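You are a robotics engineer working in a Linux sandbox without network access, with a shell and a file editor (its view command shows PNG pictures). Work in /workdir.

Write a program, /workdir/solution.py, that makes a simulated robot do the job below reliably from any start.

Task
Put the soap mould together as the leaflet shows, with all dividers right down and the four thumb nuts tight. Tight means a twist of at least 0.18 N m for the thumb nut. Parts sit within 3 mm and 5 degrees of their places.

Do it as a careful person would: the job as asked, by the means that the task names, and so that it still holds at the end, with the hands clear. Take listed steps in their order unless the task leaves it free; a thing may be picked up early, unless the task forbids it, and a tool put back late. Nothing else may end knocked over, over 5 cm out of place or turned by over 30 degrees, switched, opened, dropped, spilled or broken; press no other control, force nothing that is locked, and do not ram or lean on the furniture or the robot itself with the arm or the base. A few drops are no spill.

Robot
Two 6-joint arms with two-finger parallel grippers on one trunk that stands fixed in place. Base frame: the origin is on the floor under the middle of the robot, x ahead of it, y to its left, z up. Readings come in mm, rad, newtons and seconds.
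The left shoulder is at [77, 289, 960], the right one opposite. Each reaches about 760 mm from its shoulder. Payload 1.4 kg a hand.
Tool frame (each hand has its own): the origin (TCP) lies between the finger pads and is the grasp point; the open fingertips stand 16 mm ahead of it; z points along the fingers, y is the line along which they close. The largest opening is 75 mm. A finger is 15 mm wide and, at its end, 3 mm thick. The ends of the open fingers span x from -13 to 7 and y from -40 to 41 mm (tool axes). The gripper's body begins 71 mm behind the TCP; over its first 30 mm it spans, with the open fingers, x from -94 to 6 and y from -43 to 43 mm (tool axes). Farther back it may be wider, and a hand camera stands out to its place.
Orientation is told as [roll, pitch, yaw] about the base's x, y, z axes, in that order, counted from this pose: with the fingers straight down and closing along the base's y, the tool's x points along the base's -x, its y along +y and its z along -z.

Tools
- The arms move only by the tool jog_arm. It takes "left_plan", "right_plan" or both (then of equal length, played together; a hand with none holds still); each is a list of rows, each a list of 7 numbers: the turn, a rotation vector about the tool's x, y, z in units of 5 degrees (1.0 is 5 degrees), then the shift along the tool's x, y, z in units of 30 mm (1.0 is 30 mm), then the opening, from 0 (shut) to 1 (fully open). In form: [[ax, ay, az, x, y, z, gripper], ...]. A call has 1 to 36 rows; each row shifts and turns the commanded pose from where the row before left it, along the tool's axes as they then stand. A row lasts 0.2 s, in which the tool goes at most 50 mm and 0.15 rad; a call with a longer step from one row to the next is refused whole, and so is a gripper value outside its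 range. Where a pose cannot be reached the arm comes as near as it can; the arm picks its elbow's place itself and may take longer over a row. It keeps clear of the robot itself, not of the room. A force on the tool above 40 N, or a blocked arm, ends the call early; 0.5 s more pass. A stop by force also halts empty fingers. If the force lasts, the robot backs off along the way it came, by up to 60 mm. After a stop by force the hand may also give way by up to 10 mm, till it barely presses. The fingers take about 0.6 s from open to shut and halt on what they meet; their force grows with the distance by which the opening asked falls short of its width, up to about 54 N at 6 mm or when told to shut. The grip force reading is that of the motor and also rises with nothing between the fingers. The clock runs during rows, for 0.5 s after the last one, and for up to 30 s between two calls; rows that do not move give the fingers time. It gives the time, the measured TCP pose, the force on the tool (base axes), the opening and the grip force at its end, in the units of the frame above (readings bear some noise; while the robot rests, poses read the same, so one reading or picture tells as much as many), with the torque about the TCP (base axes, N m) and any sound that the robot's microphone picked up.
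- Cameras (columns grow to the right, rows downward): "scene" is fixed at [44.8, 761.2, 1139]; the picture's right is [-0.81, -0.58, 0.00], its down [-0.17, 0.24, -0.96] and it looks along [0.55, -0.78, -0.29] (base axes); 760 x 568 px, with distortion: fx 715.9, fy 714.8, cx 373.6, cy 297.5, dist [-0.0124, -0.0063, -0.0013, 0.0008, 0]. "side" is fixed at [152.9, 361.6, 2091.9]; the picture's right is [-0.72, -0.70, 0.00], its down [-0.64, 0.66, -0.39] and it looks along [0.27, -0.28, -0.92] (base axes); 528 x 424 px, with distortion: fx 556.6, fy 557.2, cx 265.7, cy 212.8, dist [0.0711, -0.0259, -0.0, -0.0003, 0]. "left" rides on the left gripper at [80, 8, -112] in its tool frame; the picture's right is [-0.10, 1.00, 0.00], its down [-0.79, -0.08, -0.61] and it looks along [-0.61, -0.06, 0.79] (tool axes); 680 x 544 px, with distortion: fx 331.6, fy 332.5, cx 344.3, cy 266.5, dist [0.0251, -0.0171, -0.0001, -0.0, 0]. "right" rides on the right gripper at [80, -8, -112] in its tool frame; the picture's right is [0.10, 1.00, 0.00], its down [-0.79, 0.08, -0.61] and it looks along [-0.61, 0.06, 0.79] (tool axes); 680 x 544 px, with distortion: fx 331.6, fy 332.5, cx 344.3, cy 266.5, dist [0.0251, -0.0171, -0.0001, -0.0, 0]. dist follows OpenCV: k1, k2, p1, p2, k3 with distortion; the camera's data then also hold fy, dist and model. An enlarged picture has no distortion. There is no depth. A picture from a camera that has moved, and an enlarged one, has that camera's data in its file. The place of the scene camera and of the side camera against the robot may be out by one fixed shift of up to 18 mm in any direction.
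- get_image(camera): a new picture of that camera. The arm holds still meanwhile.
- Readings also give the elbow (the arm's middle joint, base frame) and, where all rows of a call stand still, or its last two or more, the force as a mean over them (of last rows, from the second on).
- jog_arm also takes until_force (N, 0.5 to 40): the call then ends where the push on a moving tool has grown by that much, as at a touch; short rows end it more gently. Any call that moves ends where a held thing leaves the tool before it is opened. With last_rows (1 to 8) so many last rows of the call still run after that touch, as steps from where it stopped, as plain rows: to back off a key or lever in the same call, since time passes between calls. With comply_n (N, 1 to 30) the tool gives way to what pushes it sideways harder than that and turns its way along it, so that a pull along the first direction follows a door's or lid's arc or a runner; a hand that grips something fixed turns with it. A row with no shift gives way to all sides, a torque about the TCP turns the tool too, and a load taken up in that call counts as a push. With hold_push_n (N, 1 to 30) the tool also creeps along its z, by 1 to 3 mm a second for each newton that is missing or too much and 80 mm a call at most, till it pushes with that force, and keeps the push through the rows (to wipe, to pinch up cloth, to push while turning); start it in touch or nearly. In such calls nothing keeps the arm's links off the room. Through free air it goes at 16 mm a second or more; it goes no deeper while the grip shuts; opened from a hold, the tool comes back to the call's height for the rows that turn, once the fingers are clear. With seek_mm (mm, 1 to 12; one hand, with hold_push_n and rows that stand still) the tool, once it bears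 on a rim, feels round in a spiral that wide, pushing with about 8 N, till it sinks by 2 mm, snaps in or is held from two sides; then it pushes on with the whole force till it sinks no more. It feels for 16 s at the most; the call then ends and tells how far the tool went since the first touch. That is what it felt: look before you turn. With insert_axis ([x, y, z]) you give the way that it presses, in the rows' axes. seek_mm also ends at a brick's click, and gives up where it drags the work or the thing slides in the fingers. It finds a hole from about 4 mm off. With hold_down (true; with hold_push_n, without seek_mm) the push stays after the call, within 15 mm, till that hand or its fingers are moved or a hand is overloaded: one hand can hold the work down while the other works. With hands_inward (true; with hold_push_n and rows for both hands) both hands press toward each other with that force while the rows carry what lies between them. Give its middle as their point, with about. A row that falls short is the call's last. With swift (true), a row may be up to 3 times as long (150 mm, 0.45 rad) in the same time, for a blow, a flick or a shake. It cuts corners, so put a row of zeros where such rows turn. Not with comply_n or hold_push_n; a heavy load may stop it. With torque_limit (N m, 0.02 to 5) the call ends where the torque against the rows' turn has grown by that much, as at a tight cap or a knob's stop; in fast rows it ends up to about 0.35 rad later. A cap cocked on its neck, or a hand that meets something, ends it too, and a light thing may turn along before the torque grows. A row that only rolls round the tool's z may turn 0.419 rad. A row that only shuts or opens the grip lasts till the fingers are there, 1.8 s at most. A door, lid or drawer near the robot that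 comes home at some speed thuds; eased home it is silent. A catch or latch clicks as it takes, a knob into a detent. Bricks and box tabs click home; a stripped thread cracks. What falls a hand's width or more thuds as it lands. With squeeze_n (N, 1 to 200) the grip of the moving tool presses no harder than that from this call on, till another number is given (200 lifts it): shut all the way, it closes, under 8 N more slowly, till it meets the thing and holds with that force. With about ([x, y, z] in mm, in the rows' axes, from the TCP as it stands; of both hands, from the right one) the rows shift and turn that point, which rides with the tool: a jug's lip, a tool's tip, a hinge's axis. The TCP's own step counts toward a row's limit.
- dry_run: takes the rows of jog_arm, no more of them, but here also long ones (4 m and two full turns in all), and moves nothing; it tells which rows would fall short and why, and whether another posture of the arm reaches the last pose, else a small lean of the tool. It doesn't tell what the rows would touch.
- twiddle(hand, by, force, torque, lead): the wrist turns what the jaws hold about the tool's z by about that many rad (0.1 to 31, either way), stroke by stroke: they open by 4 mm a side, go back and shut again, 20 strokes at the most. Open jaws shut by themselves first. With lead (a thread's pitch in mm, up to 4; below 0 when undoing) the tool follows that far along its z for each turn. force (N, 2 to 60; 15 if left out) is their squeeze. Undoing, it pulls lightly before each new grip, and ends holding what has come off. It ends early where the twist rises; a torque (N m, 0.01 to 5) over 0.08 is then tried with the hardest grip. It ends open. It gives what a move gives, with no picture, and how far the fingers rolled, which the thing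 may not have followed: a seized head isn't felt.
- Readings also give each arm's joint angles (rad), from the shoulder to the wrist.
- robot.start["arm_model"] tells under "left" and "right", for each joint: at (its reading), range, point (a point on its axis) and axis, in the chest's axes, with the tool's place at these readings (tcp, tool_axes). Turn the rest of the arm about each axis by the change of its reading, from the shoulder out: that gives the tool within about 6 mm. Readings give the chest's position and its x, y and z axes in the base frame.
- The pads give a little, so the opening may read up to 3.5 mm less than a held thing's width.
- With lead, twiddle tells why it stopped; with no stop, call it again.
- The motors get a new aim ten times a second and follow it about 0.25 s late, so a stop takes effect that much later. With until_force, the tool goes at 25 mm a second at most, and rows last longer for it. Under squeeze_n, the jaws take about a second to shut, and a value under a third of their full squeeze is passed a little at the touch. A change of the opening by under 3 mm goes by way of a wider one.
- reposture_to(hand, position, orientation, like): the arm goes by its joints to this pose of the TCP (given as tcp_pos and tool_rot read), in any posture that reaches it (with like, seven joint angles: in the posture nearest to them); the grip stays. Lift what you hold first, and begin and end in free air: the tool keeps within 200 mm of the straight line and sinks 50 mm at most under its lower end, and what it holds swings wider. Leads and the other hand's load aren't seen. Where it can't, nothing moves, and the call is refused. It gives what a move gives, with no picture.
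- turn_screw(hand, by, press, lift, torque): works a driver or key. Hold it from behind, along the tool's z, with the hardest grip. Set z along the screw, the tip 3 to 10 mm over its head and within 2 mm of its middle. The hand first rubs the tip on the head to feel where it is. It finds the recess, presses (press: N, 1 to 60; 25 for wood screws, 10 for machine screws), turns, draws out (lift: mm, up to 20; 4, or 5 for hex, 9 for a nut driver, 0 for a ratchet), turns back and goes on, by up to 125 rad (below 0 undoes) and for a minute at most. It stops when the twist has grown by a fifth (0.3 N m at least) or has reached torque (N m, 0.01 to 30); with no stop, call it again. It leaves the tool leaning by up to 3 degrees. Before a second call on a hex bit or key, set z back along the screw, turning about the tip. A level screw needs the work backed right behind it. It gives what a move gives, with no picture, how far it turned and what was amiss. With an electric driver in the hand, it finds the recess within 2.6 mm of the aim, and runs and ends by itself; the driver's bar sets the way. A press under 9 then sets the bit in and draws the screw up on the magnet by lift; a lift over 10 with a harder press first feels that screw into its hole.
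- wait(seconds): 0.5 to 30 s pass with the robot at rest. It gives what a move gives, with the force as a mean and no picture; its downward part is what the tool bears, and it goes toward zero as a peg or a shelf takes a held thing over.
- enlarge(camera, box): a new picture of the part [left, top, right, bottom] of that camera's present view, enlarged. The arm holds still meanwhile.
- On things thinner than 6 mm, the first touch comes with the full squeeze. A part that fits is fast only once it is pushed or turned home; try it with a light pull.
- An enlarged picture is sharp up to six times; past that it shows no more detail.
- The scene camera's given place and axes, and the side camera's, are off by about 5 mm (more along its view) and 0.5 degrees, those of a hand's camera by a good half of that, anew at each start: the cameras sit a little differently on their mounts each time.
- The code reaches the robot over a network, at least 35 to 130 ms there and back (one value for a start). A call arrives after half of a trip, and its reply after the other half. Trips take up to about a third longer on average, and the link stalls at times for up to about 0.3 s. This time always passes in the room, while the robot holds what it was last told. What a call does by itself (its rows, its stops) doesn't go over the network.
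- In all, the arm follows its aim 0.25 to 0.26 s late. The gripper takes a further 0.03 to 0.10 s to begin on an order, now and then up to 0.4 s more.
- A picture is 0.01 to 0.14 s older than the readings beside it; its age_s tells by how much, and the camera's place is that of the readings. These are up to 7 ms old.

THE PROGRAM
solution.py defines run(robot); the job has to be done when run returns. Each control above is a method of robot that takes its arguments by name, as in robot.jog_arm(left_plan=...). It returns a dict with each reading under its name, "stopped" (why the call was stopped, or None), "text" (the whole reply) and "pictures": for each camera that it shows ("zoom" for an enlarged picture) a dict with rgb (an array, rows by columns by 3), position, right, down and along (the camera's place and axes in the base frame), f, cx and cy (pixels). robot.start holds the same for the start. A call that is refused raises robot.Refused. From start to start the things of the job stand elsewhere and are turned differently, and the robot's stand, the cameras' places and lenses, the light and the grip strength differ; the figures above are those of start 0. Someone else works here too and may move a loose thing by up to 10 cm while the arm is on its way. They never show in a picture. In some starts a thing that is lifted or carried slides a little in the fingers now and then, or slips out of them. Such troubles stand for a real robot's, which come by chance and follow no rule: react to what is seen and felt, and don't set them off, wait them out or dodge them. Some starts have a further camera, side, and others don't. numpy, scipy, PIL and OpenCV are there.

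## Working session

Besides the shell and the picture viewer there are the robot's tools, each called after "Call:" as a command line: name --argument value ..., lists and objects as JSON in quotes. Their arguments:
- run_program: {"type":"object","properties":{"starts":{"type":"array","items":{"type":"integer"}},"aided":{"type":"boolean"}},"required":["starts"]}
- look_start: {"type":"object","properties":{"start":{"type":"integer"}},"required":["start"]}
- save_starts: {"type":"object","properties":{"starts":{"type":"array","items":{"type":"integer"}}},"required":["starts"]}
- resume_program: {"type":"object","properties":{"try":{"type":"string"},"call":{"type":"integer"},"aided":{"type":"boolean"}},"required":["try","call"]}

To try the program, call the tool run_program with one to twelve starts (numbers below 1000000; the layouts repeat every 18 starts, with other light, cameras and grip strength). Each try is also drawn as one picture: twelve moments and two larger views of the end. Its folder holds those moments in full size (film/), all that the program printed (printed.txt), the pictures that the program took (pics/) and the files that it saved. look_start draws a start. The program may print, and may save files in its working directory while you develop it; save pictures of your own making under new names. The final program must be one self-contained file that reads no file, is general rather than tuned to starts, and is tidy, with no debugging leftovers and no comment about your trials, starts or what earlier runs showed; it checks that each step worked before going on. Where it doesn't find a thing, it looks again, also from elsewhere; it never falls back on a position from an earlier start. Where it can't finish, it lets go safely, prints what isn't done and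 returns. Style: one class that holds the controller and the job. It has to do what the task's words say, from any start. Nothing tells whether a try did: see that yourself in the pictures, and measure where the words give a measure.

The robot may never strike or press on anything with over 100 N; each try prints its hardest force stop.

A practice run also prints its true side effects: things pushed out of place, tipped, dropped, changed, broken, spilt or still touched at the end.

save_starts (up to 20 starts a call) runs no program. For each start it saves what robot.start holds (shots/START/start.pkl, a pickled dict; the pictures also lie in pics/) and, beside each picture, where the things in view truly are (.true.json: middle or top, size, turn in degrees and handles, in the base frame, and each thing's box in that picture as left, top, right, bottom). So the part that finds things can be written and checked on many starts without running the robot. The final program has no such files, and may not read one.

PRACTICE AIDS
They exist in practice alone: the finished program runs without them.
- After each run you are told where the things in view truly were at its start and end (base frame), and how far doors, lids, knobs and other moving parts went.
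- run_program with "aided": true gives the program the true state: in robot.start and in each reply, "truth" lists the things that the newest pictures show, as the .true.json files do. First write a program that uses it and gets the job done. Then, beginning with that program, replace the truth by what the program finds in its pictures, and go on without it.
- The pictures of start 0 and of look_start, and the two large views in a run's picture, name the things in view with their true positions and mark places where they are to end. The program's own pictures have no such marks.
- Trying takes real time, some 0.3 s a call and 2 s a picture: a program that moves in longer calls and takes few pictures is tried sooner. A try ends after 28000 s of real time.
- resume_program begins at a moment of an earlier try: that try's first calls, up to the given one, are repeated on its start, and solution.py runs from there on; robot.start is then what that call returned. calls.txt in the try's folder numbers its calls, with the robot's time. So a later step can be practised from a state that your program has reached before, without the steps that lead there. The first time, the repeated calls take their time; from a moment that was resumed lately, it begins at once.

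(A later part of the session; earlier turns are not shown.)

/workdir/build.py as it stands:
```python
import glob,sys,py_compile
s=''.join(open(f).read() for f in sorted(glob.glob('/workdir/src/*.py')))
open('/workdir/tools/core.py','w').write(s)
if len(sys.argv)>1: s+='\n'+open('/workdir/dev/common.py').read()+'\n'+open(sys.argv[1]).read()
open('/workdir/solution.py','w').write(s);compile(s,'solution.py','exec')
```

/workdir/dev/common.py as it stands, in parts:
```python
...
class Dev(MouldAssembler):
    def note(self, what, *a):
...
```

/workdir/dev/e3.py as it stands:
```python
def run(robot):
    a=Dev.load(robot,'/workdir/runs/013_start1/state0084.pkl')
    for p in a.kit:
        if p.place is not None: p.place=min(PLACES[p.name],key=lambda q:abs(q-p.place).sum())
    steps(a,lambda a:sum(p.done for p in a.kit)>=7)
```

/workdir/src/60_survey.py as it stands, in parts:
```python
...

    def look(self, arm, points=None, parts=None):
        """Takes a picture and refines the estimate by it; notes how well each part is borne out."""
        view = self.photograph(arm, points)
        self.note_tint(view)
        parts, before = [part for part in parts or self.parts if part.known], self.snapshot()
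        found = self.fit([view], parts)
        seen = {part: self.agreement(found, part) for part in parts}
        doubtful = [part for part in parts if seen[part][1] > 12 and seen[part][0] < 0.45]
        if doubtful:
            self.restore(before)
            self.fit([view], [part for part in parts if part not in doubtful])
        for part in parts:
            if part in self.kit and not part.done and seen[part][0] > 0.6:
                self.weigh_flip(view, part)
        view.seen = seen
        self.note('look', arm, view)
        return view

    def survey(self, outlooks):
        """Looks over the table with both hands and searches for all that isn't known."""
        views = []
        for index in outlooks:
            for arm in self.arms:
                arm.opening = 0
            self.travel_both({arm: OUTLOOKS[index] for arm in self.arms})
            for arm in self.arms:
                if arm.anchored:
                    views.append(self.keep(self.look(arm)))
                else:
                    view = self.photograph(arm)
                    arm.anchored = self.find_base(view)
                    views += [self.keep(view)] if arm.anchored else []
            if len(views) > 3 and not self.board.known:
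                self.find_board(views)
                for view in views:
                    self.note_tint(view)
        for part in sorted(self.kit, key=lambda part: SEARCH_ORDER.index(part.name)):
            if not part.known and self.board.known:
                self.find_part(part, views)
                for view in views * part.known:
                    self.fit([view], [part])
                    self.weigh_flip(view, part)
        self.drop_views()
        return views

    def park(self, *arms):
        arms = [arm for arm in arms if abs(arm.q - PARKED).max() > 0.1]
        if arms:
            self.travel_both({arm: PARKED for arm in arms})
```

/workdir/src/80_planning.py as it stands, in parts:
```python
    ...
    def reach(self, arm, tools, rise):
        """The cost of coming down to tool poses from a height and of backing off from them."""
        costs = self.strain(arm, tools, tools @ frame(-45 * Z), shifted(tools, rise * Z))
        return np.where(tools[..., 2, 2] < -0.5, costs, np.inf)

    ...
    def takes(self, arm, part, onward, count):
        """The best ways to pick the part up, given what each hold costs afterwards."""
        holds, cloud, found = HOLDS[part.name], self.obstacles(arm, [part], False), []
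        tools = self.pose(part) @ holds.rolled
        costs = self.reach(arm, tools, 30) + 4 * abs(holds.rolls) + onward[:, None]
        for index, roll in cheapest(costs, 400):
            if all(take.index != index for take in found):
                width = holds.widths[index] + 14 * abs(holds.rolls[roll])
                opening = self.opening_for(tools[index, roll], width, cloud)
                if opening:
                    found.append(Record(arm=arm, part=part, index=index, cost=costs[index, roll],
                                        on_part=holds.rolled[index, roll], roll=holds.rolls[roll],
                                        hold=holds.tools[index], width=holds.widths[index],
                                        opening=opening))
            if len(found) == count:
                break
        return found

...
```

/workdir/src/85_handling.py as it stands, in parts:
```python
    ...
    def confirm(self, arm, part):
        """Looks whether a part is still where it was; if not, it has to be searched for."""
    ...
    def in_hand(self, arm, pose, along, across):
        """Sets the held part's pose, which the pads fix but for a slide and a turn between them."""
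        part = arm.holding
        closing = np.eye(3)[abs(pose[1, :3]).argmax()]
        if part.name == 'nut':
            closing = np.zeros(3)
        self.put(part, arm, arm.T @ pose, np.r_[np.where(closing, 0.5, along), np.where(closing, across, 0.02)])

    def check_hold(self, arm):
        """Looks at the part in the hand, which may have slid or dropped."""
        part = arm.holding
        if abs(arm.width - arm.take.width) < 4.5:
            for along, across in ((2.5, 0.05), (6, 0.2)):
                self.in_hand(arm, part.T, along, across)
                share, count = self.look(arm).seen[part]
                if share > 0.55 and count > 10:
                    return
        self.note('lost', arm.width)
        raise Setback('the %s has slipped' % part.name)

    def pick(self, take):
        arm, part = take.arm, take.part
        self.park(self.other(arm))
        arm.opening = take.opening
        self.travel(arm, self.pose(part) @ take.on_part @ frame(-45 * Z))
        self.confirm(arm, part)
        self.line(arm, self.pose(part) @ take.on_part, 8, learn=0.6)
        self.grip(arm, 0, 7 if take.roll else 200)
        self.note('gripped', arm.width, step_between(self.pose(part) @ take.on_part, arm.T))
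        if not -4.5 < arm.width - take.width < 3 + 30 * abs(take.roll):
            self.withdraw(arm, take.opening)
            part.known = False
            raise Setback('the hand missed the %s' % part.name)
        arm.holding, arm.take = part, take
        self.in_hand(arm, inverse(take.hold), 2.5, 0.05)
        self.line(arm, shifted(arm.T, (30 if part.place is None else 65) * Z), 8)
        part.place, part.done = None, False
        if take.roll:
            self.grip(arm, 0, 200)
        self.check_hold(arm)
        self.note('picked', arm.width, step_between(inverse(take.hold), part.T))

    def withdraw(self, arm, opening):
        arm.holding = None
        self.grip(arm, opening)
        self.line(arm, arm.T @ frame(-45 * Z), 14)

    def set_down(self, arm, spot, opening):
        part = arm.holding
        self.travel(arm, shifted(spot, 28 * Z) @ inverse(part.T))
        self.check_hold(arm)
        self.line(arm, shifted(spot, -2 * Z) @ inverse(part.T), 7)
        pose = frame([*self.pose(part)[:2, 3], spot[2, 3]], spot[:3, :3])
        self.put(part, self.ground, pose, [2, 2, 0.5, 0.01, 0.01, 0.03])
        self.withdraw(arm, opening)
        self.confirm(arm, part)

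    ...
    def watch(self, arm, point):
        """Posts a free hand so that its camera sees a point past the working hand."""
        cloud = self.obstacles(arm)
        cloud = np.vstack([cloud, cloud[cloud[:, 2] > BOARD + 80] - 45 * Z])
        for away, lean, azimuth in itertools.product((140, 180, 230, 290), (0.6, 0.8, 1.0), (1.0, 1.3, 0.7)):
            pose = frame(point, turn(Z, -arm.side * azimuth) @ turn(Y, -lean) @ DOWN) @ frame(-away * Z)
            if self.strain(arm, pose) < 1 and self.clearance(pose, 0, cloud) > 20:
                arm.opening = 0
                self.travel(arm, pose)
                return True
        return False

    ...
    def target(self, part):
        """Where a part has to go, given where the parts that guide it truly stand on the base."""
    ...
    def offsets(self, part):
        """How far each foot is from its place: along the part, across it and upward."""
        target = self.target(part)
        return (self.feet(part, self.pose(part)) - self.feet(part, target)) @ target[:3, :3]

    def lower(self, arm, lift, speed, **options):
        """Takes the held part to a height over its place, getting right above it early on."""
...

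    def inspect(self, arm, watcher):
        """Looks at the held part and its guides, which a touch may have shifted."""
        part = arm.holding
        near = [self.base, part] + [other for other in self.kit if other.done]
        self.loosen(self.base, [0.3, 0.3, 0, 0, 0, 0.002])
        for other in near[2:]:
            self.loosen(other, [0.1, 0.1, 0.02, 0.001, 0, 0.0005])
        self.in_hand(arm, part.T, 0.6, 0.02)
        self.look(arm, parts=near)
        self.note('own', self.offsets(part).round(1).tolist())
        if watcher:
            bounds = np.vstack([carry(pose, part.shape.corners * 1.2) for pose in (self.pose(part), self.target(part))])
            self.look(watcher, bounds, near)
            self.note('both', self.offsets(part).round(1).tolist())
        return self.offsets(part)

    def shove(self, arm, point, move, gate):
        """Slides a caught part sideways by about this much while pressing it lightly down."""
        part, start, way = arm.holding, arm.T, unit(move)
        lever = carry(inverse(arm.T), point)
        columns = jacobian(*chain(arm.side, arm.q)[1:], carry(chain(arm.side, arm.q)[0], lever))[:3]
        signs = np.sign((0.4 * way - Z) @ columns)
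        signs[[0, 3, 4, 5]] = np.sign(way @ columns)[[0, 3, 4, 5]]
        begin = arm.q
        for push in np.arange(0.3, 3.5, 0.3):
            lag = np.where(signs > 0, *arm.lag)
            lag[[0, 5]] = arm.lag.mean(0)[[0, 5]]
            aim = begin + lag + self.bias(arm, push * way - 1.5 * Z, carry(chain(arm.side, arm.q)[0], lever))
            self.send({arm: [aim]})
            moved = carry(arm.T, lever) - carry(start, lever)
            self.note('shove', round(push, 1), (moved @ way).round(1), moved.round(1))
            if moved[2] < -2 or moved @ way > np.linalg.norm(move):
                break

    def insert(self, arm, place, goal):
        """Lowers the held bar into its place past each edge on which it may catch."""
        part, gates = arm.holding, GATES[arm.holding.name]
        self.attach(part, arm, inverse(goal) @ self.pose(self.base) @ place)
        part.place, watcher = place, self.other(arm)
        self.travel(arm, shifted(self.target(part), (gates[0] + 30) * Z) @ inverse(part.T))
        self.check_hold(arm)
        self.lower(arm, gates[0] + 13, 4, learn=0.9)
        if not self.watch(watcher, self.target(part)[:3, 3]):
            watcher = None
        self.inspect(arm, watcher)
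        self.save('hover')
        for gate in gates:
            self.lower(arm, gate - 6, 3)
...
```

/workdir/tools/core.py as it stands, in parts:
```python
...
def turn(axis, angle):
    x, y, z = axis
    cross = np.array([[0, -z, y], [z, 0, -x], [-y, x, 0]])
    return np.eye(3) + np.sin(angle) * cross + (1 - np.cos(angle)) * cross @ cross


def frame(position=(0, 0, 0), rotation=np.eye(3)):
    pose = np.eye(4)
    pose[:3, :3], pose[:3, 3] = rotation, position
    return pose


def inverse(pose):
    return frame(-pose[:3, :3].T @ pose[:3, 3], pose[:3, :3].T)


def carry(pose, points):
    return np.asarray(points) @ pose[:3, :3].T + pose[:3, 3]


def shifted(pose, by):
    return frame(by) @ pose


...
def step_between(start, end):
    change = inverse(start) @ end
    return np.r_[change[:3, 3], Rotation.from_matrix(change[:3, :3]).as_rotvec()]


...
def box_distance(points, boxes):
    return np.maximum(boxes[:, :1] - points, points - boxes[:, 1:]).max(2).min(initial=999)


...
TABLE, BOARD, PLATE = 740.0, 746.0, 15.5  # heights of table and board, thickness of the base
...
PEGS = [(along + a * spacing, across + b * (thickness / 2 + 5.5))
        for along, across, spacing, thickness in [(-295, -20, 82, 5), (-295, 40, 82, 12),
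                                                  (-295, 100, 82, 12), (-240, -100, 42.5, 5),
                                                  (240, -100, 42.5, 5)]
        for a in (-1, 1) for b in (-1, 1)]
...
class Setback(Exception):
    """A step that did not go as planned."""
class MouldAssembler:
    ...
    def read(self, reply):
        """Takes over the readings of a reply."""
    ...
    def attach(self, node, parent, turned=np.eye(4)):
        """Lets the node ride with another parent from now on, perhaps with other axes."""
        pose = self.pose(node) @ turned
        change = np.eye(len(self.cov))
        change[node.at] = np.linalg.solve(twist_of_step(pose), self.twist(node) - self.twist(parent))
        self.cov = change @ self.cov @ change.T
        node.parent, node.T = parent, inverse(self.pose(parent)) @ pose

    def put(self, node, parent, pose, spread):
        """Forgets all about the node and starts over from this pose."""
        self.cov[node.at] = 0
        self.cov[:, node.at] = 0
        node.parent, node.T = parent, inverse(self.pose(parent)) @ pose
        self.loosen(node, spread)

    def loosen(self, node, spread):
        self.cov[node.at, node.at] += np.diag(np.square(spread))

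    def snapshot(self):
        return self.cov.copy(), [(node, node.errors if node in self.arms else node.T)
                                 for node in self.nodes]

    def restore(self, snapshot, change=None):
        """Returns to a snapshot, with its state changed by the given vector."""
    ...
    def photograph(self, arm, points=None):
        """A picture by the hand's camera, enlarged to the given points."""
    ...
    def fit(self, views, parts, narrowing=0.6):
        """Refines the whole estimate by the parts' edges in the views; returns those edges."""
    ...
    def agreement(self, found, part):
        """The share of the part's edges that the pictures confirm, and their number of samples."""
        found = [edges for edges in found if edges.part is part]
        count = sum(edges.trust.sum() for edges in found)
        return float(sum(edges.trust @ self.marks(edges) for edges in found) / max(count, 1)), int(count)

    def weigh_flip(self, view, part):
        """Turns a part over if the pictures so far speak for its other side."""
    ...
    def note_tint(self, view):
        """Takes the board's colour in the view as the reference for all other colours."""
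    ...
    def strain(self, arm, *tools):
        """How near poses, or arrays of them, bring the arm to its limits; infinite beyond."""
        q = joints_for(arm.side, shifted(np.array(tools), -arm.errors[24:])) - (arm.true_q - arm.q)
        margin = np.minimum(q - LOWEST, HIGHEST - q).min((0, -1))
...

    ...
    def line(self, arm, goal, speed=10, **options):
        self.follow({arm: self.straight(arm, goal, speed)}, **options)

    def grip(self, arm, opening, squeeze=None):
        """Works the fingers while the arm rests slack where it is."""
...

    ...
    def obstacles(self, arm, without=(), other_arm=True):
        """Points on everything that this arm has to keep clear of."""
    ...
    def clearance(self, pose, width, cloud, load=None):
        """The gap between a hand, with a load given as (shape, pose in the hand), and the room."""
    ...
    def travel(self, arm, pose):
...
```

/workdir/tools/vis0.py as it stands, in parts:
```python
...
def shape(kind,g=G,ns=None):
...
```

View /workdir/runs/014_start1/film.png

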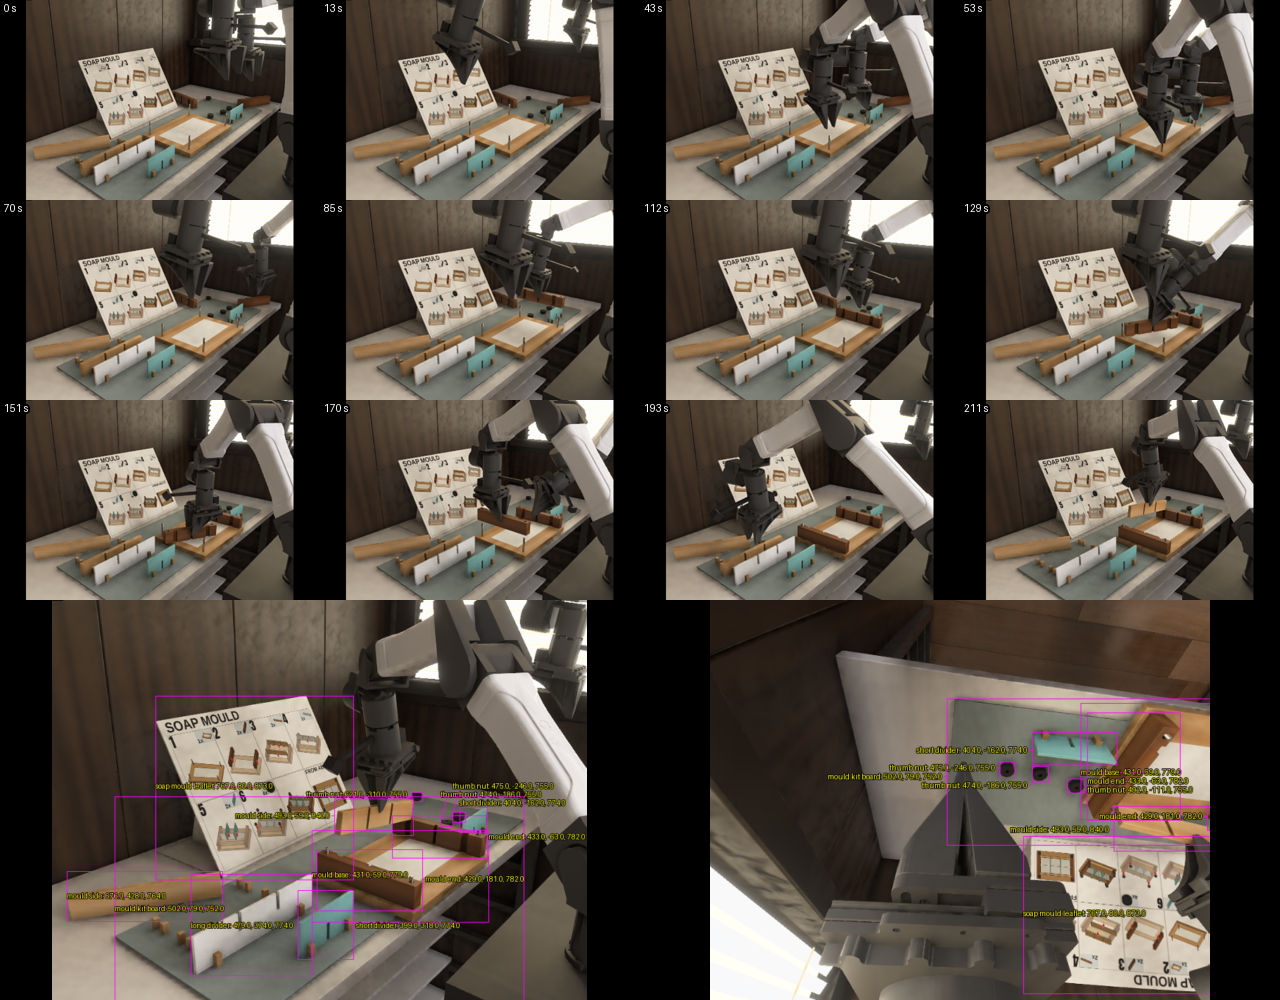

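```bash
cd /workdir && r=runs/014_start1 && python3 tools/mont.py v/m.jpg 2 1 $r/o0087_l.jpg $r/o0092_l.jpg $r/o0095_l.jpg $r/o0102_l.jpg; cat $r/calls.txt | tail -20
```

```text
83 180.8 s jog_arm
84 180.8 s enlarge
85 187.4 s jog_arm
86 192.9 s jog_arm
87 192.9 s enlarge
88 196.2 s jog_arm
89 197.8 s jog_arm
90 200.5 s jog_arm
91 201.5 s jog_arm
92 201.6 s enlarge
93 201.9 s enlarge
94 206.9 s jog_arm
95 206.9 s enlarge
96 207.3 s enlarge
97 209.1 s jog_arm
98 209.2 s enlarge
99 209.4 s enlarge
100 211.0 s jog_arm
101 211.1 s enlarge
102 211.4 s enlarge
```

View /workdir/v/m.jpg

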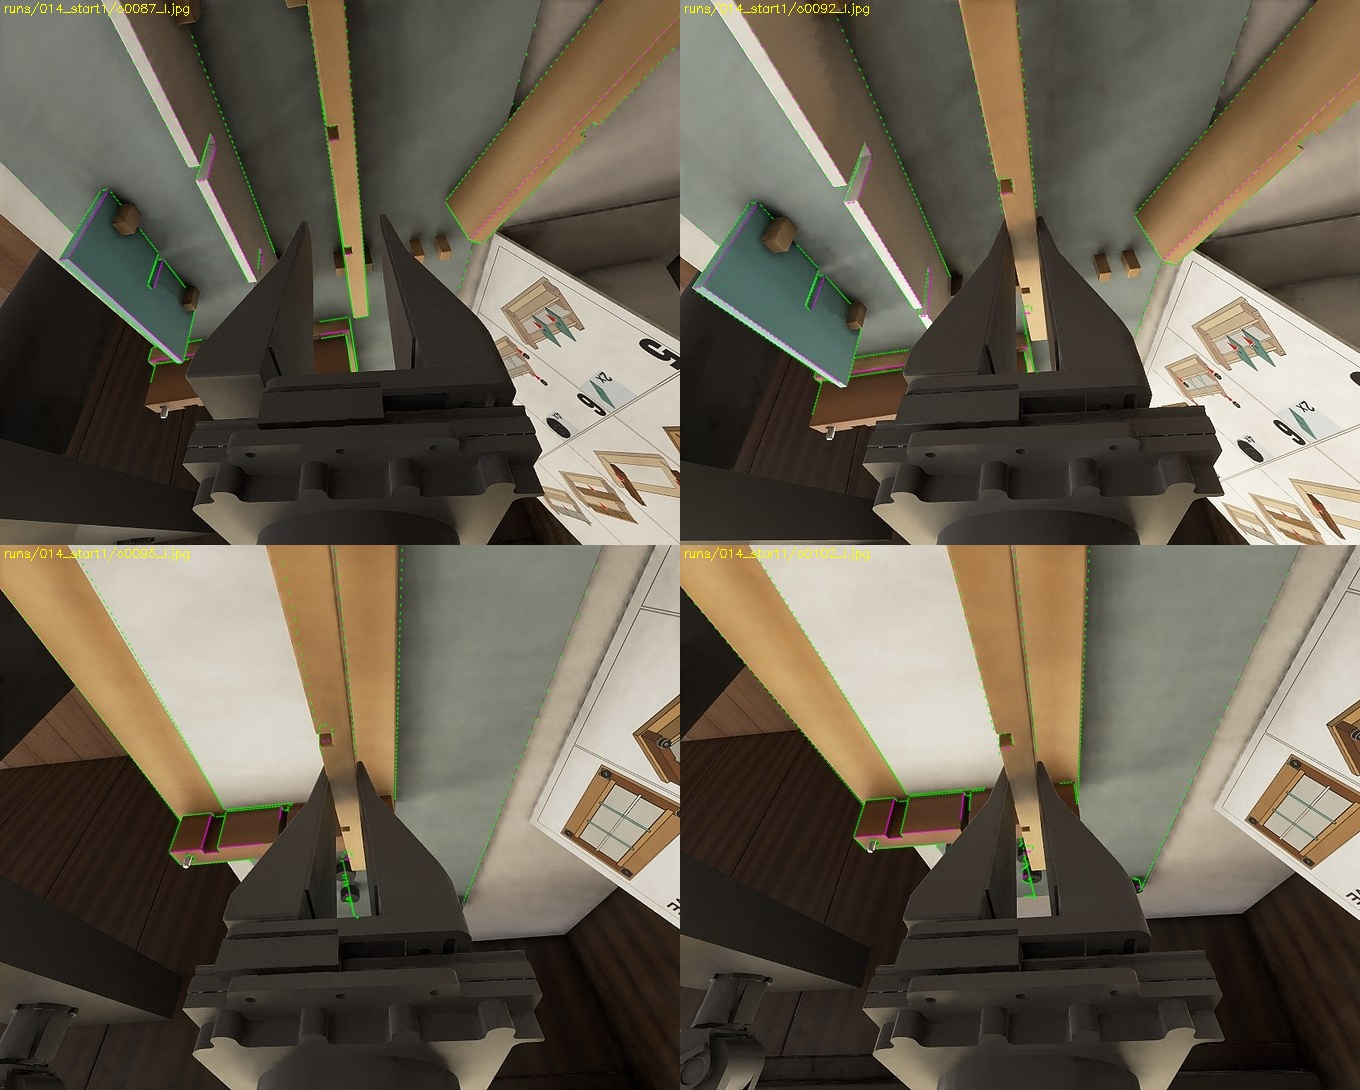

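```bash
cd /workdir
python3 - <<'EOF'
p='src/60_survey.py';s=open(p).read()
a=s.index('    def look(');b=s.index('    def survey(')
s=s[:a]+'''    def look(self, arm, points=None, parts=None):
        """Takes a picture and refines the estimate by it; notes how well each part is borne out."""
        view = self.photograph(arm, points)
        self.note_tint(view)
        parts, before = [part for part in parts or self.parts if part.known], self.snapshot()

        def attempt(fitted, shaken):
            self.restore(before)
            for node in shaken:
                self.loosen(node, [4, 4, 3, 0.04, 0.04, 0.03] if node in self.kit else [4, 4, 0, 0, 0, 0.015])
            found = self.fit([view], fitted)
            seen = {part: self.agreement(found, part) for part in fitted}
            return sum(share * count for share, count in seen.values()), seen, self.snapshot()

        total, seen, after = attempt(parts, [])
        poor = [part for part, (share, count) in seen.items() if share < 0.72 and count > 20]
        if poor:
            second = attempt(parts, poor + [self.ground])
            if second[0] > total + 0.08 * min(seen[part][1] for part in poor) + 0.01 * total:
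                self.note('shaken', *poor)
                total, seen, after = second
        self.restore(after)
        sound = [part for part, (share, count) in seen.items() if share > 0.45 or count < 12]
        if len(sound) < len(parts):
            attempt(sound, [])
        for part in sound:
            if part in self.kit and not part.done and seen[part][0] > 0.6 and abs(part.evidence) < 40:
                self.weigh_flip(view, part)
        view.seen = seen
        self.note('look', arm, view)
        return view

'''+s[b:]
open(p,'w').write(s)

p='src/85_handling.py';s=open(p).read()
a=s.index('    def check_hold(');b=s.index('    def withdraw(')
s=s[:a]+'''    def check_hold(self, arm):
        if abs(arm.width - arm.take.width) > 4.5:
            self.note('lost', arm.width)
            raise Setback('the %s has slipped' % arm.holding.name)

    def racked(self, part):
        pegs = carry(inverse(self.pose(part)) @ self.pose(self.board), [(x, y, 10) for x, y in PEGS])
        return box_distance(pegs, part.shape.bounds[None]) < 9

    def unrack(self, arm, pose):
        """Frees a bar held askew, which would jam if lifted: raises one end, then draws it out."""
        part, cloud, start = arm.holding, self.obstacles(arm, [self.board]), arm.T
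        length, _, height = part.shape.size
        ways = []
        for along in (pose[:3, 0], -pose[:3, 0]):
            heel = frame(pose[:3, 3] - length / 2 * along - height / 2 * Z)
            tilted = heel @ frame(rotation=turn(np.cross(along, Z), 0.19)) @ inverse(heel) @ start
            drawn = shifted(tilted, 62 * along)
            gap = self.clearance(drawn, arm.width, cloud, (part.shape, inverse(start) @ shifted(pose, 8 * Z)))
            ways.append((self.strain(arm, tilted, drawn, shifted(drawn, 30 * Z)) - min(gap, 5), tilted, drawn))
        _, tilted, drawn = min(ways, key=lambda way: way[0])
        self.line(arm, tilted, 6)
        self.line(arm, drawn, 8)

    def pick(self, take):
        arm, part = take.arm, take.part
        self.park(self.other(arm))
        arm.opening = take.opening
        self.travel(arm, self.pose(part) @ take.on_part @ frame(-45 * Z))
        self.confirm(arm, part)
        pose, jammed = self.pose(part), take.roll and self.racked(part)
        self.line(arm, pose @ take.on_part, 8, learn=0.6)
        self.grip(arm, 0, 5 if jammed else 200)
        self.note('gripped', arm.width, step_between(pose @ take.on_part, arm.T))
        if not -4.5 < arm.width - take.width < 3 + 30 * abs(take.roll):
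            self.withdraw(arm, take.opening)
            part.known = False
            raise Setback('the hand missed the %s' % part.name)
        arm.holding, arm.take = part, take
        self.in_hand(arm, inverse(take.hold), 2.5, 0.05)
        if jammed:
            self.unrack(arm, pose)
        self.line(arm, shifted(arm.T, (36 if part.place is None else 70) * Z), 12)
        part.place, part.done = None, False
        if jammed:
            self.grip(arm, 0, 200)
        self.loosen(self.ground, [1, 1, 0, 0, 0, 0.002])
        self.check_hold(arm)

'''+s[b:]
s=s.replace('''        self.put(part, self.ground, pose, [2, 2, 0.5, 0.01, 0.01, 0.03])''','''        self.put(part, self.ground, pose, [4, 2, 0.5, 0.01, 0.01, 0.03])''')
s=s.replace('''itertools.product((140, 180, 230, 290), (0.6, 0.8, 1.0), (1.0, 1.3, 0.7)):''','''itertools.product((150, 190, 240, 300), (0.6, 0.8, 1.0), (0.8, 1.05, 1.3)):''')
a=s.index('    def inspect(');b=s.index('    def shove(')
s=s[:a]+'''    def inspect(self, arm, watcher, along=0.6, across=0.02):
        """Looks at the held part and its guides, which a touch may have shifted."""
        part = arm.holding
        near = [self.base, part] + [other for other in self.kit if other.done]
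        self.loosen(self.base, [0.3, 0.3, 0, 0, 0, 0.002])
        for other in near[2:]:
            self.loosen(other, [0.1, 0.1, 0.02, 0.001, 0, 0.0005])
        self.check_hold(arm)
        self.in_hand(arm, part.T, along, across)
        if watcher:
            bounds = [carry(pose, part.shape.corners * 1.25) for pose in (self.pose(part), self.target(part))]
            self.look(watcher, np.vstack(bounds), near)
            self.note('watched', self.offsets(part).round(1).tolist())
        self.look(arm, parts=near)
        self.note('own', self.offsets(part).round(1).tolist(), step_between(inverse(arm.take.hold) @ arm.take.turned, part.T))
        return self.offsets(part)

'''+s[b:]
s=s.replace('''        self.check_hold(arm)
        self.lower(arm, gates[0] + 13, 4, learn=0.9)
        if not self.watch(watcher, self.target(part)[:3, 3]):
            watcher = None
        self.inspect(arm, watcher)
''','''        if not self.watch(watcher, self.target(part)[:3, 3] + (gates[0] + 10) * Z):
            watcher = None
        self.inspect(arm, watcher, 4, 0.07)
        self.lower(arm, gates[0] + 13, 4, learn=0.9)
        self.inspect(arm, watcher, 0.2, 0.002)
''')
s=s.replace('''        self.attach(part, arm, inverse(goal) @ self.pose(self.base) @ place)
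''','''        arm.take.turned = inverse(goal) @ self.pose(self.base) @ place
        self.attach(part, arm, arm.take.turned)
''')
s=s.replace("(gates[0] + 30) * Z) @ inverse","(gates[0] + 32) * Z) @ inverse")
open(p,'w').write(s)
p='src/80_planning.py';s=open(p).read()
s=s.replace('''        costs = self.reach(arm, tools, 30) + 4 * abs(holds.rolls) + onward[:, None]
''','''        costs = self.reach(arm, tools, 36) + 4 * abs(holds.rolls) + onward[:, None]
        costs += self.racked(part) * (holds.rolls != 0)
''')
open(p,'w').write(s)
EOF
python3 build.py dev/e3.py
```

```text
(no output)
```

Call:
resume_program --try "013_start1" --call 84

```text
start 1: the program ran to its end; ended at 479 s after 160 calls; force stops 0; side effects: none; picture: runs/015_start1/film.png
truly, at the start (base frame, mm): mould base middle [477.0, 75.0, 779.0], turned -90.0 degrees; mould end middle [694.0, -196.0, 764.0], turned 160.0 degrees; mould side middle [680.0, 426.0, 764.0], turned 59.0 degrees; short divider middle [406.0, 318.0, 774.0], turned -90.0 degrees; mould end middle [419.0, -387.0, 764.0], turned 67.0 degrees; mould side middle [546.0, 373.0, 766.0], turned -90.0 degrees; short divider middle [406.0, -162.0, 774.0], turned -90.0 degrees; long divider middle [486.0, 373.0, 774.0], turned -90.0 degrees; thumb nut middle [495.0, -112.0, 755.0], turned -46.0 degrees; thumb nut middle [476.0, -187.0, 755.0], turned -90.0 degrees; thumb nut middle [476.0, -247.0, 755.0], turned -90.0 degrees; thumb nut middle [622.0, -313.0, 755.0], turned -131.0 degrees; mould kit board middle [506.0, 78.0, 752.0], turned -90.0 degrees
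truly, at the end (base frame, mm): mould base middle [435.0, 58.0, 779.0], turned -90.0 degrees; mould end middle [435.0, 180.0, 782.0], turned 0.0 degrees; mould side middle [375.0, 59.0, 782.0], turned 90.0 degrees; short divider middle [435.0, 97.0, 790.0], turned -180.0 degrees; mould end middle [436.0, -64.0, 782.0], turned 180.0 degrees; mould side middle [496.0, 59.0, 782.0], turned -90.0 degrees; short divider middle [436.0, 22.0, 790.0], turned 180.0 degrees; long divider middle [436.0, 59.0, 790.0], turned -90.0 degrees; thumb nut middle [495.0, -112.0, 755.0], turned -46.0 degrees; thumb nut middle [476.0, -187.0, 755.0], turned -90.0 degrees; thumb nut middle [476.0, -247.0, 755.0], turned -90.0 degrees; thumb nut middle [622.0, -313.0, 755.0], turned -130.0 degrees; mould kit board middle [506.0, 78.0, 752.0], turned -90.0 degrees; soap mould leaflet middle [767.0, 80.0, 873.0], turned -88.0 degrees
calls 244
```

```bash
cd /workdir && cp -r src bak/src_1545 && cat runs/015_start1/log.txt | grep -v "  go\|saved" | cut -c1-170
```

```text
84 180.8 plan side left True 1.6 0.0 [0. 0. 7.] -0.20943951023931956
87 193.0 look left ba 0.79/31
89 197.3 gripped 11.2 [ 2.32 -0.64 -2.75 -0.01  0.   -0.  ]
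93 208.2 look right ba 0.95/111 si 0.95/105
93 208.2 watched [[-2.0, 3.6, 68.3], [-1.9, 6.6, 63.9]]
94 208.2 look left ba 0.98/175 si 0.86/62
94 208.2 own [[-3.5, 3.7, 68.7], [-3.5, 7.2, 65.3]] [-2.18  0.49 -3.14  0.01 -0.01 -0.01]
95 211.1 lowered 53.0 [[-0.1, 3.9, 50.1], [-0.1, 3.4, 48.4]]
96 211.1 look right ba 0.96/100 si 0.97/87
96 211.1 watched [[-0.2, 3.0, 50.7], [-0.2, 1.6, 49.2]]
97 211.1 shaken end
97 211.1 look left ba 0.97/168 si 0.68/64
97 211.1 own [[2.8, 2.4, 50.3], [2.8, 0.2, 48.5]] [-2.18  0.09 -3.05  0.   -0.01 -0.  ]
98 214.3 lowered 34.0 [[0.9, 0.0, 33.8], [0.9, -0.8, 32.7]]
99 214.3 look right ba 0.98/88 si 0.98/77
99 214.3 watched [[-0.7, 0.3, 34.1], [-0.7, -0.6, 33.0]]
100 214.3 look left ba 0.96/159 si 0.86/65
100 214.3 own [[-1.1, -0.0, 33.6], [-1.1, -0.2, 33.3]] [-2.49  0.31 -2.79  0.   -0.   -0.  ]
101 217.7 lowered -5 [[1.4, -1.2, -0.4], [1.4, -1.1, -0.8]]
102 217.7 look right ba 1.00/78 si 0.97/56
102 217.7 watched [[1.6, -0.9, -1.0], [1.6, -0.2, -0.5]]
103 217.7 look left ba 0.99/139 si 0.93/62
103 217.7 own [[1.5, -0.8, -0.6], [1.5, -0.4, -0.1]] [-2.69  0.38 -2.62  0.    0.   -0.01]
106 221.1 look left ba 0.97/159
106 221.1 released [[1.5, -1.0, -0.9], [1.5, -0.8, 0.0]] [ 1.93 -0.85 -0.46 -0.01  0.    0.01]
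106 221.1 plan side left False 3.7 -0.20943951023931956 [  0.  -0. -13.] 0.8377580409572782
110 236.7 look left 
112 240.7 gripped 11.2 [ 0.63  1.78  1.39 -0.   -0.    0.  ]
118 254.2 shaken long divider short divider
118 254.2 look left 
118 254.2 plan side left True 0.0 0.0 [ 0. -0. -7.] 0.0
121 266.4 look left 
123 270.4 gripped 11.2 [ 0.5  -1.31  3.04  0.01 -0.   -0.  ]
127 284.9 look right ba 0.90/164 si 0.95/129
127 284.9 watched [[1.1, 0.8, 76.0], [1.1, 1.3, 76.1]]
128 284.9 look left ba 0.95/201 si 0.82/47
128 284.9 own [[1.6, -0.9, 76.6], [1.7, 1.0, 76.2]] [-1.44 -0.04  2.8   0.    0.01  0.  ]
129 288.5 lowered 53.0 [[1.5, 0.4, 54.2], [1.5, 0.7, 54.3]]
130 288.5 look right ba 0.85/100 si 0.96/128
130 288.5 watched [[1.9, 0.3, 54.2], [1.9, 0.5, 53.7]]
131 288.5 look left ba 0.89/193 si 0.71/49
131 288.5 own [[1.9, 0.1, 54.3], [1.9, 0.5, 53.7]] [-1.39  0.04  2.8  -0.01  0.01  0.  ]
132 292.5 lowered 34.0 [[-0.3, 0.0, 33.0], [-0.3, -0.5, 33.4]]
133 292.5 look right ba 0.85/89 si 0.96/121
133 292.5 watched [[-0.7, 0.1, 32.7], [-0.7, -0.2, 33.0]]
134 292.5 look left ba 0.88/142 si 0.78/49
134 292.5 own [[-0.6, -0.1, 32.7], [-0.6, -0.2, 33.0]] [-1.41  0.16  2.81 -0.01  0.01 -0.  ]
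135 296.0 lowered -5 [[-1.9, -1.7, -1.2], [-1.9, -1.5, 1.0]]
136 296.0 look right ba 0.84/59 si 0.95/88
136 296.0 watched [[-1.3, -1.3, -0.0], [-1.3, -0.5, 0.6]]
137 296.0 look left ba 0.87/129 si 0.79/47
137 296.0 own [[-1.6, -0.7, -0.3], [-1.6, -0.4, 0.6]] [-1.27  0.12  2.89 -0.01 -0.   -0.  ]
140 299.6 look left ba 0.80/209
140 299.6 released [[-1.6, -0.8, 0.0], [-1.6, -0.4, 0.5]] [-1.59 -0.5   0.29  0.    0.    0.01]
140 299.6 plan long divider left True 0.3 0.0 [ 0.  0. 15.] -0.20943951023931956
143 310.8 look left ba 0.68/19 en 0.48/27
145 315.2 gripped 4.2 [2.6  0.45 0.35 0.   0.01 0.  ]
149 326.9 look right ba 0.96/81 lo 0.79/181
149 326.9 watched [[-1.8, -3.8, 75.6], [-1.8, -2.6, 77.6]]
150 326.9 look left ba 0.87/138 lo 0.68/40
150 326.9 own [[-1.9, -3.7, 75.6], [-1.9, -2.5, 77.6]] [-0.62  0.03  1.36 -0.    0.   -0.01]
151 330.6 lowered 53.0 [[-0.2, 0.2, 54.5], [-0.2, 0.5, 55.0]]
152 330.6 look right ba 0.94/81 lo 0.81/183
152 330.6 watched [[-0.5, -0.1, 53.5], [-0.5, 0.9, 54.0]]
153 330.6 look left ba 0.90/146 lo 0.65/40
153 330.6 own [[-0.2, -0.2, 53.4], [-0.2, 0.4, 53.8]] [-0.69  0.05  1.28  0.    0.01 -0.01]
154 334.5 lowered 34.0 [[-0.0, -0.2, 36.9], [-0.0, -0.1, 36.7]]
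155 334.5 look right ba 0.87/22 lo 0.81/179 si 0.75/17
155 334.5 watched [[0.4, -0.0, 36.5], [0.4, -0.3, 36.8]]
156 334.5 look left ba 0.93/162 lo 0.66/40
156 334.5 own [[0.2, 0.2, 36.6], [0.2, 0.0, 37.0]] [-0.62  0.05  1.28  0.    0.01 -0.01]
157 338.2 lowered -5 [[3.6, -0.5, 2.8], [3.7, -0.5, -0.4]]
158 338.2 look right lo 0.81/142
158 338.2 watched [[3.5, -0.8, 2.3], [3.5, -0.2, -0.1]]
159 338.2 shaken long divider
159 338.2 look left ba 0.95/196 lo 0.77/40
159 338.2 own [[1.5, 1.8, 3.6], [1.6, 1.7, -0.8]] [-2.38  1.3   1.43  0.03  0.   -0.01]
162 341.8 look left ba 0.95/152 sh 0.74/19
162 341.8 released [[1.8, 2.2, 3.8], [1.8, 1.9, -1.3]] [ 1.32  0.93  1.25  0.04 -0.02  0.01]
162 341.8 plan long divider left True 0.3 0.0 [ 0.  0. 15.] -0.20943951023931956
165 349.4 look left ba 0.93/153
167 353.6 gripped 4.2 [ 2.12  1.71 -1.38 -0.01 -0.   -0.  ]
171 362.8 look right ba 0.90/147 lo 0.97/105
171 362.8 watched [[-1.5, 0.3, 67.5], [-1.5, -1.0, 71.1]]
172 362.8 look left ba 0.88/140 lo 0.82/41
172 362.8 own [[-1.7, 0.2, 67.6], [-1.7, -1.0, 71.3]] [-2.92  0.21 -1.44  0.    0.02 -0.  ]
173 366.0 lowered 53.0 [[-0.4, -0.7, 54.6], [-0.4, -1.1, 55.3]]
174 366.0 look right ba 0.90/146 lo 0.95/102
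174 366.0 watched [[-0.3, -0.8, 54.8], [-0.3, -1.5, 55.6]]
175 366.0 look left ba 0.90/147 lo 0.81/41
175 366.0 own [[0.1, -0.9, 54.7], [0.1, -1.7, 55.3]] [-2.92  0.2  -1.44  0.    0.02  0.  ]
176 369.9 lowered 34.0 [[0.1, -0.4, 34.8], [0.1, -0.7, 34.7]]
177 369.9 look right ba 0.95/175 lo 0.94/92
177 369.9 watched [[0.1, -0.2, 34.8], [0.1, -0.6, 34.7]]
178 369.9 look left ba 0.95/159 lo 0.80/41
178 369.9 own [[0.4, -0.3, 34.7], [0.4, -0.6, 34.5]] [-2.87  0.22 -1.41  0.    0.02  0.  ]
179 373.4 lowered -5 [[1.7, -0.1, 0.9], [1.7, -0.7, -0.7]]
180 373.4 look right ba 0.91/144 lo 0.96/70
180 373.4 watched [[1.6, -0.2, 0.6], [1.6, -0.1, -0.7]]
181 373.4 look left ba 0.95/195 lo 0.91/41
181 373.4 own [[1.1, -0.2, 0.8], [1.1, 0.0, -0.4]] [-2.97  0.18 -1.39 -0.    0.02 -0.  ]
184 377.0 look left ba 0.95/147
184 377.0 released [[1.2, -0.4, 0.5], [1.2, 0.3, -0.3]] [ 1.3   0.15  0.11 -0.   -0.    0.  ]
184 377.0 plan short divider right True 0.8 0.0 [-26.   0.  15.] 0.20943951023931956
187 385.9 look right ba 0.89/58 si 0.66/29
189 390.0 gripped 4.0 [ 3.47  0.17  0.83 -0.    0.    0.  ]
193 403.2 look left ba 0.88/14 sh 0.96/105
193 403.2 watched [[-2.2, 0.3, 92.1], [-2.2, 0.3, 92.6]]
194 403.2 look right ba 0.80/102 sh 0.93/26
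194 403.2 own [[-2.5, 1.4, 91.8], [-2.5, 0.8, 92.6]] [-2.87 -0.2   1.95  0.    0.01  0.01]
195 406.8 lowered 69.0 [[1.0, 0.0, 68.0], [1.0, -0.1, 68.0]]
196 406.8 look left sh 0.96/112
196 406.8 watched [[1.4, -0.2, 67.7], [1.4, 0.3, 67.7]]
197 406.8 look right ba 0.56/99 sh 0.95/26
197 406.8 own [[1.0, 0.7, 67.5], [1.0, 0.7, 67.5]] [-2.94 -0.15  1.96  0.    0.01  0.  ]
198 410.7 lowered 50.0 [[-1.2, -1.3, 53.8], [-1.2, -1.5, 54.7]]
199 410.7 look left sh 0.96/112
199 410.7 watched [[-1.2, -1.7, 53.9], [-1.2, -1.4, 54.6]]
200 410.7 look right ba 0.84/36 sh 0.95/26
200 410.7 own [[-1.3, -1.3, 53.7], [-1.3, -1.3, 54.6]] [-2.92 -0.06  1.89  0.    0.    0.  ]
201 412.0 shove 0.3 3.4 [-2.4 -2.4 -4.7]
202 412.0 look left sh 0.96/112 en 0.75/49
202 412.0 watched [[1.3, 0.8, 50.4], [1.3, 1.1, 49.8]]
203 412.0 look right ba 0.85/40 sh 0.97/26
203 412.0 own [[1.2, 1.2, 50.2], [1.2, 1.2, 49.7]] [-2.91 -0.09  1.86  0.    0.    0.  ]
204 415.5 lowered 34.0 [[-0.5, -0.2, 36.7], [-0.5, -0.2, 37.2]]
205 415.5 look left sh 0.94/100 en 0.73/41
205 415.5 watched [[-0.6, -0.3, 36.8], [-0.6, -0.3, 37.3]]
206 415.5 look right ba 0.81/38 sh 0.98/26
206 415.5 own [[-0.7, -0.2, 36.8], [-0.7, -0.3, 37.2]] [-2.98 -0.09  1.9  -0.    0.    0.  ]
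207 418.8 lowered 22 [[-0.4, -0.8, 25.5], [-0.4, -0.2, 25.7]]
208 418.8 look left sh 0.94/83 en 0.71/41
208 418.8 watched [[-0.3, -0.5, 25.6], [-0.3, -0.0, 25.7]]
209 418.8 look right ba 0.79/41 sh 0.94/22
209 418.8 own [[-0.3, -0.5, 25.6], [-0.3, -0.0, 25.7]] [-2.92 -0.07  1.95 -0.    0.    0.  ]
210 422.0 lowered -5 [[-0.2, -0.6, -0.2], [-0.2, -0.3, -0.3]]
211 422.0 look left sh 0.97/56
211 422.0 watched [[-0.2, -0.7, 0.1], [-0.2, -0.3, -0.1]]
212 422.0 look right ba 0.70/44
212 422.0 own [[-0.2, -0.7, 0.1], [-0.2, -0.2, -0.1]] [-2.84 -0.16  1.92 -0.    0.    0.  ]
215 425.8 look right ba 0.76/58
215 425.8 released [[-0.2, -0.5, 0.1], [-0.2, 0.1, -0.1]] [-0.63 -1.47  0.01  0.   -0.   -0.01]
215 425.8 plan short divider left True 0.8 0.0 [-26.   0.  15.] 0.20943951023931956
219 441.1 look left 
221 445.1 gripped 4.0 [ 0.78 -0.15  2.53 -0.01 -0.    0.  ]
225 458.2 look right ba 0.94/22 sh 0.97/105
225 458.2 watched [[-4.5, 2.2, 95.7], [-4.4, 3.9, 97.7]]
226 458.2 look left ba 0.75/90 sh 0.84/27
226 458.2 own [[-4.5, 2.2, 95.7], [-4.4, 3.8, 97.7]] [ 0.65  0.23  3.35 -0.    0.   -0.  ]
227 462.3 lowered 69.0 [[0.3, 1.2, 70.0], [0.3, 1.4, 70.4]]
228 462.3 look right sh 0.92/112
228 462.3 watched [[0.3, 1.5, 70.2], [0.3, 0.9, 70.5]]
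229 462.3 look left ba 0.72/80 sh 0.90/27
229 462.3 own [[0.1, 1.0, 70.0], [0.1, 0.8, 70.4]] [ 0.64  0.18  3.37  0.    0.   -0.  ]
230 466.3 lowered 50.0 [[0.3, 0.4, 49.9], [0.3, 0.3, 49.7]]
231 466.3 look right sh 0.91/109
231 466.3 watched [[0.3, 0.4, 49.8], [0.4, 0.2, 49.4]]
232 466.3 look left ba 0.90/26 sh 0.90/27
232 466.3 own [[0.4, 0.6, 49.8], [0.4, 0.3, 49.4]] [ 0.67  0.15  3.32 -0.    0.   -0.  ]
233 469.6 lowered 34.0 [[-0.1, 0.4, 33.6], [-0.1, 0.6, 33.4]]
234 469.6 look right sh 0.94/95
234 469.6 watched [[-0.1, 0.0, 33.9], [-0.0, 0.3, 33.7]]
235 469.6 look left ba 0.86/30 sh 0.81/25
235 469.6 own [[-0.1, -0.0, 33.9], [-0.1, 0.2, 33.7]] [ 0.69  0.17  3.48  0.    0.   -0.  ]
236 472.5 lowered 22 [[0.2, -0.4, 22.2], [0.2, -0.4, 22.3]]
237 472.5 look right sh 0.95/79
237 472.5 watched [[0.3, -0.5, 21.9], [0.3, -0.4, 22.0]]
238 472.5 look left ba 0.83/32 sh 0.85/19
238 472.5 own [[0.2, -0.6, 21.8], [0.2, -0.4, 22.0]] [ 0.56  0.25  3.4  -0.    0.   -0.  ]
239 475.4 lowered -5 [[0.1, 0.1, -0.1], [0.1, 0.0, -0.5]]
240 475.4 look right sh 0.95/52
240 475.4 watched [[0.2, 0.1, 0.4], [0.2, 0.0, -0.0]]
241 475.4 look left ba 0.78/33
241 475.4 own [[0.2, 0.0, 0.4], [0.2, -0.2, -0.1]] [0.75 0.24 3.53 0.01 0.   0.  ]
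244 479.0 look left ba 0.84/42
244 479.0 released [[0.2, -0.4, 0.4], [0.2, -0.4, -0.0]] [ 0.41 -1.47  0.17 -0.   -0.   -0.  ]
   board True [497.7  67.1 745.6] [ -0.1  -0.1 -91. ] 0 
   base True [427.4  48.2 761.8] [ 0.2  0.1 88.9] 0 
   end True [425.7 -73.4 782. ] [-0.   0.2 -1.2] 200.7 DONE
   end True [428.8 170.3 781.2] [ -0.6  -0.2 178.9] 291.6 DONE
   side True [366.6  50.6 782. ] [ -0.1  -0.1 -90.7] 57.0 DONE
   side True [488.3  48.3 781.7] [ 0.1  0.1 89.4] 122.6 DONE
   long divider True [427.5  49.5 789.9] [ 0.3  0.1 89.3] 142.6 DONE
   short divider True [427.5  12.2 789.9] [  0.3  -0.1 178.7] 116.3 DONE
   short divider True [427.8  87.3 789.9] [ -0.1  -0.4 178.9] 122.1 DONE
   nut True [ 463.1 -197.2  754.5] [0.4 1.5 0.2] 57.0 
   nut True [ 483.4 -122.7  754.2] [-0.1  2.3  0.2] 51.4 
   nut True [ 462.2 -257.4  754.6] [0.4 1.4 0.2] 43.9 
   nut True [ 607.4 -326.3  753.8] [0.3 2.  0.2] 42.2 
```

```bash
cd /workdir; r=runs/015_start1 && python3 tools/mont.py v/m.jpg 2 1 $r/o0149_r.jpg $r/o0158_r.jpg $r/o0159_l.jpg $r/o0197_r.jpg $r/o0199_l.jpg $r/o0131_l.jpg
```

```text
(no output)
```

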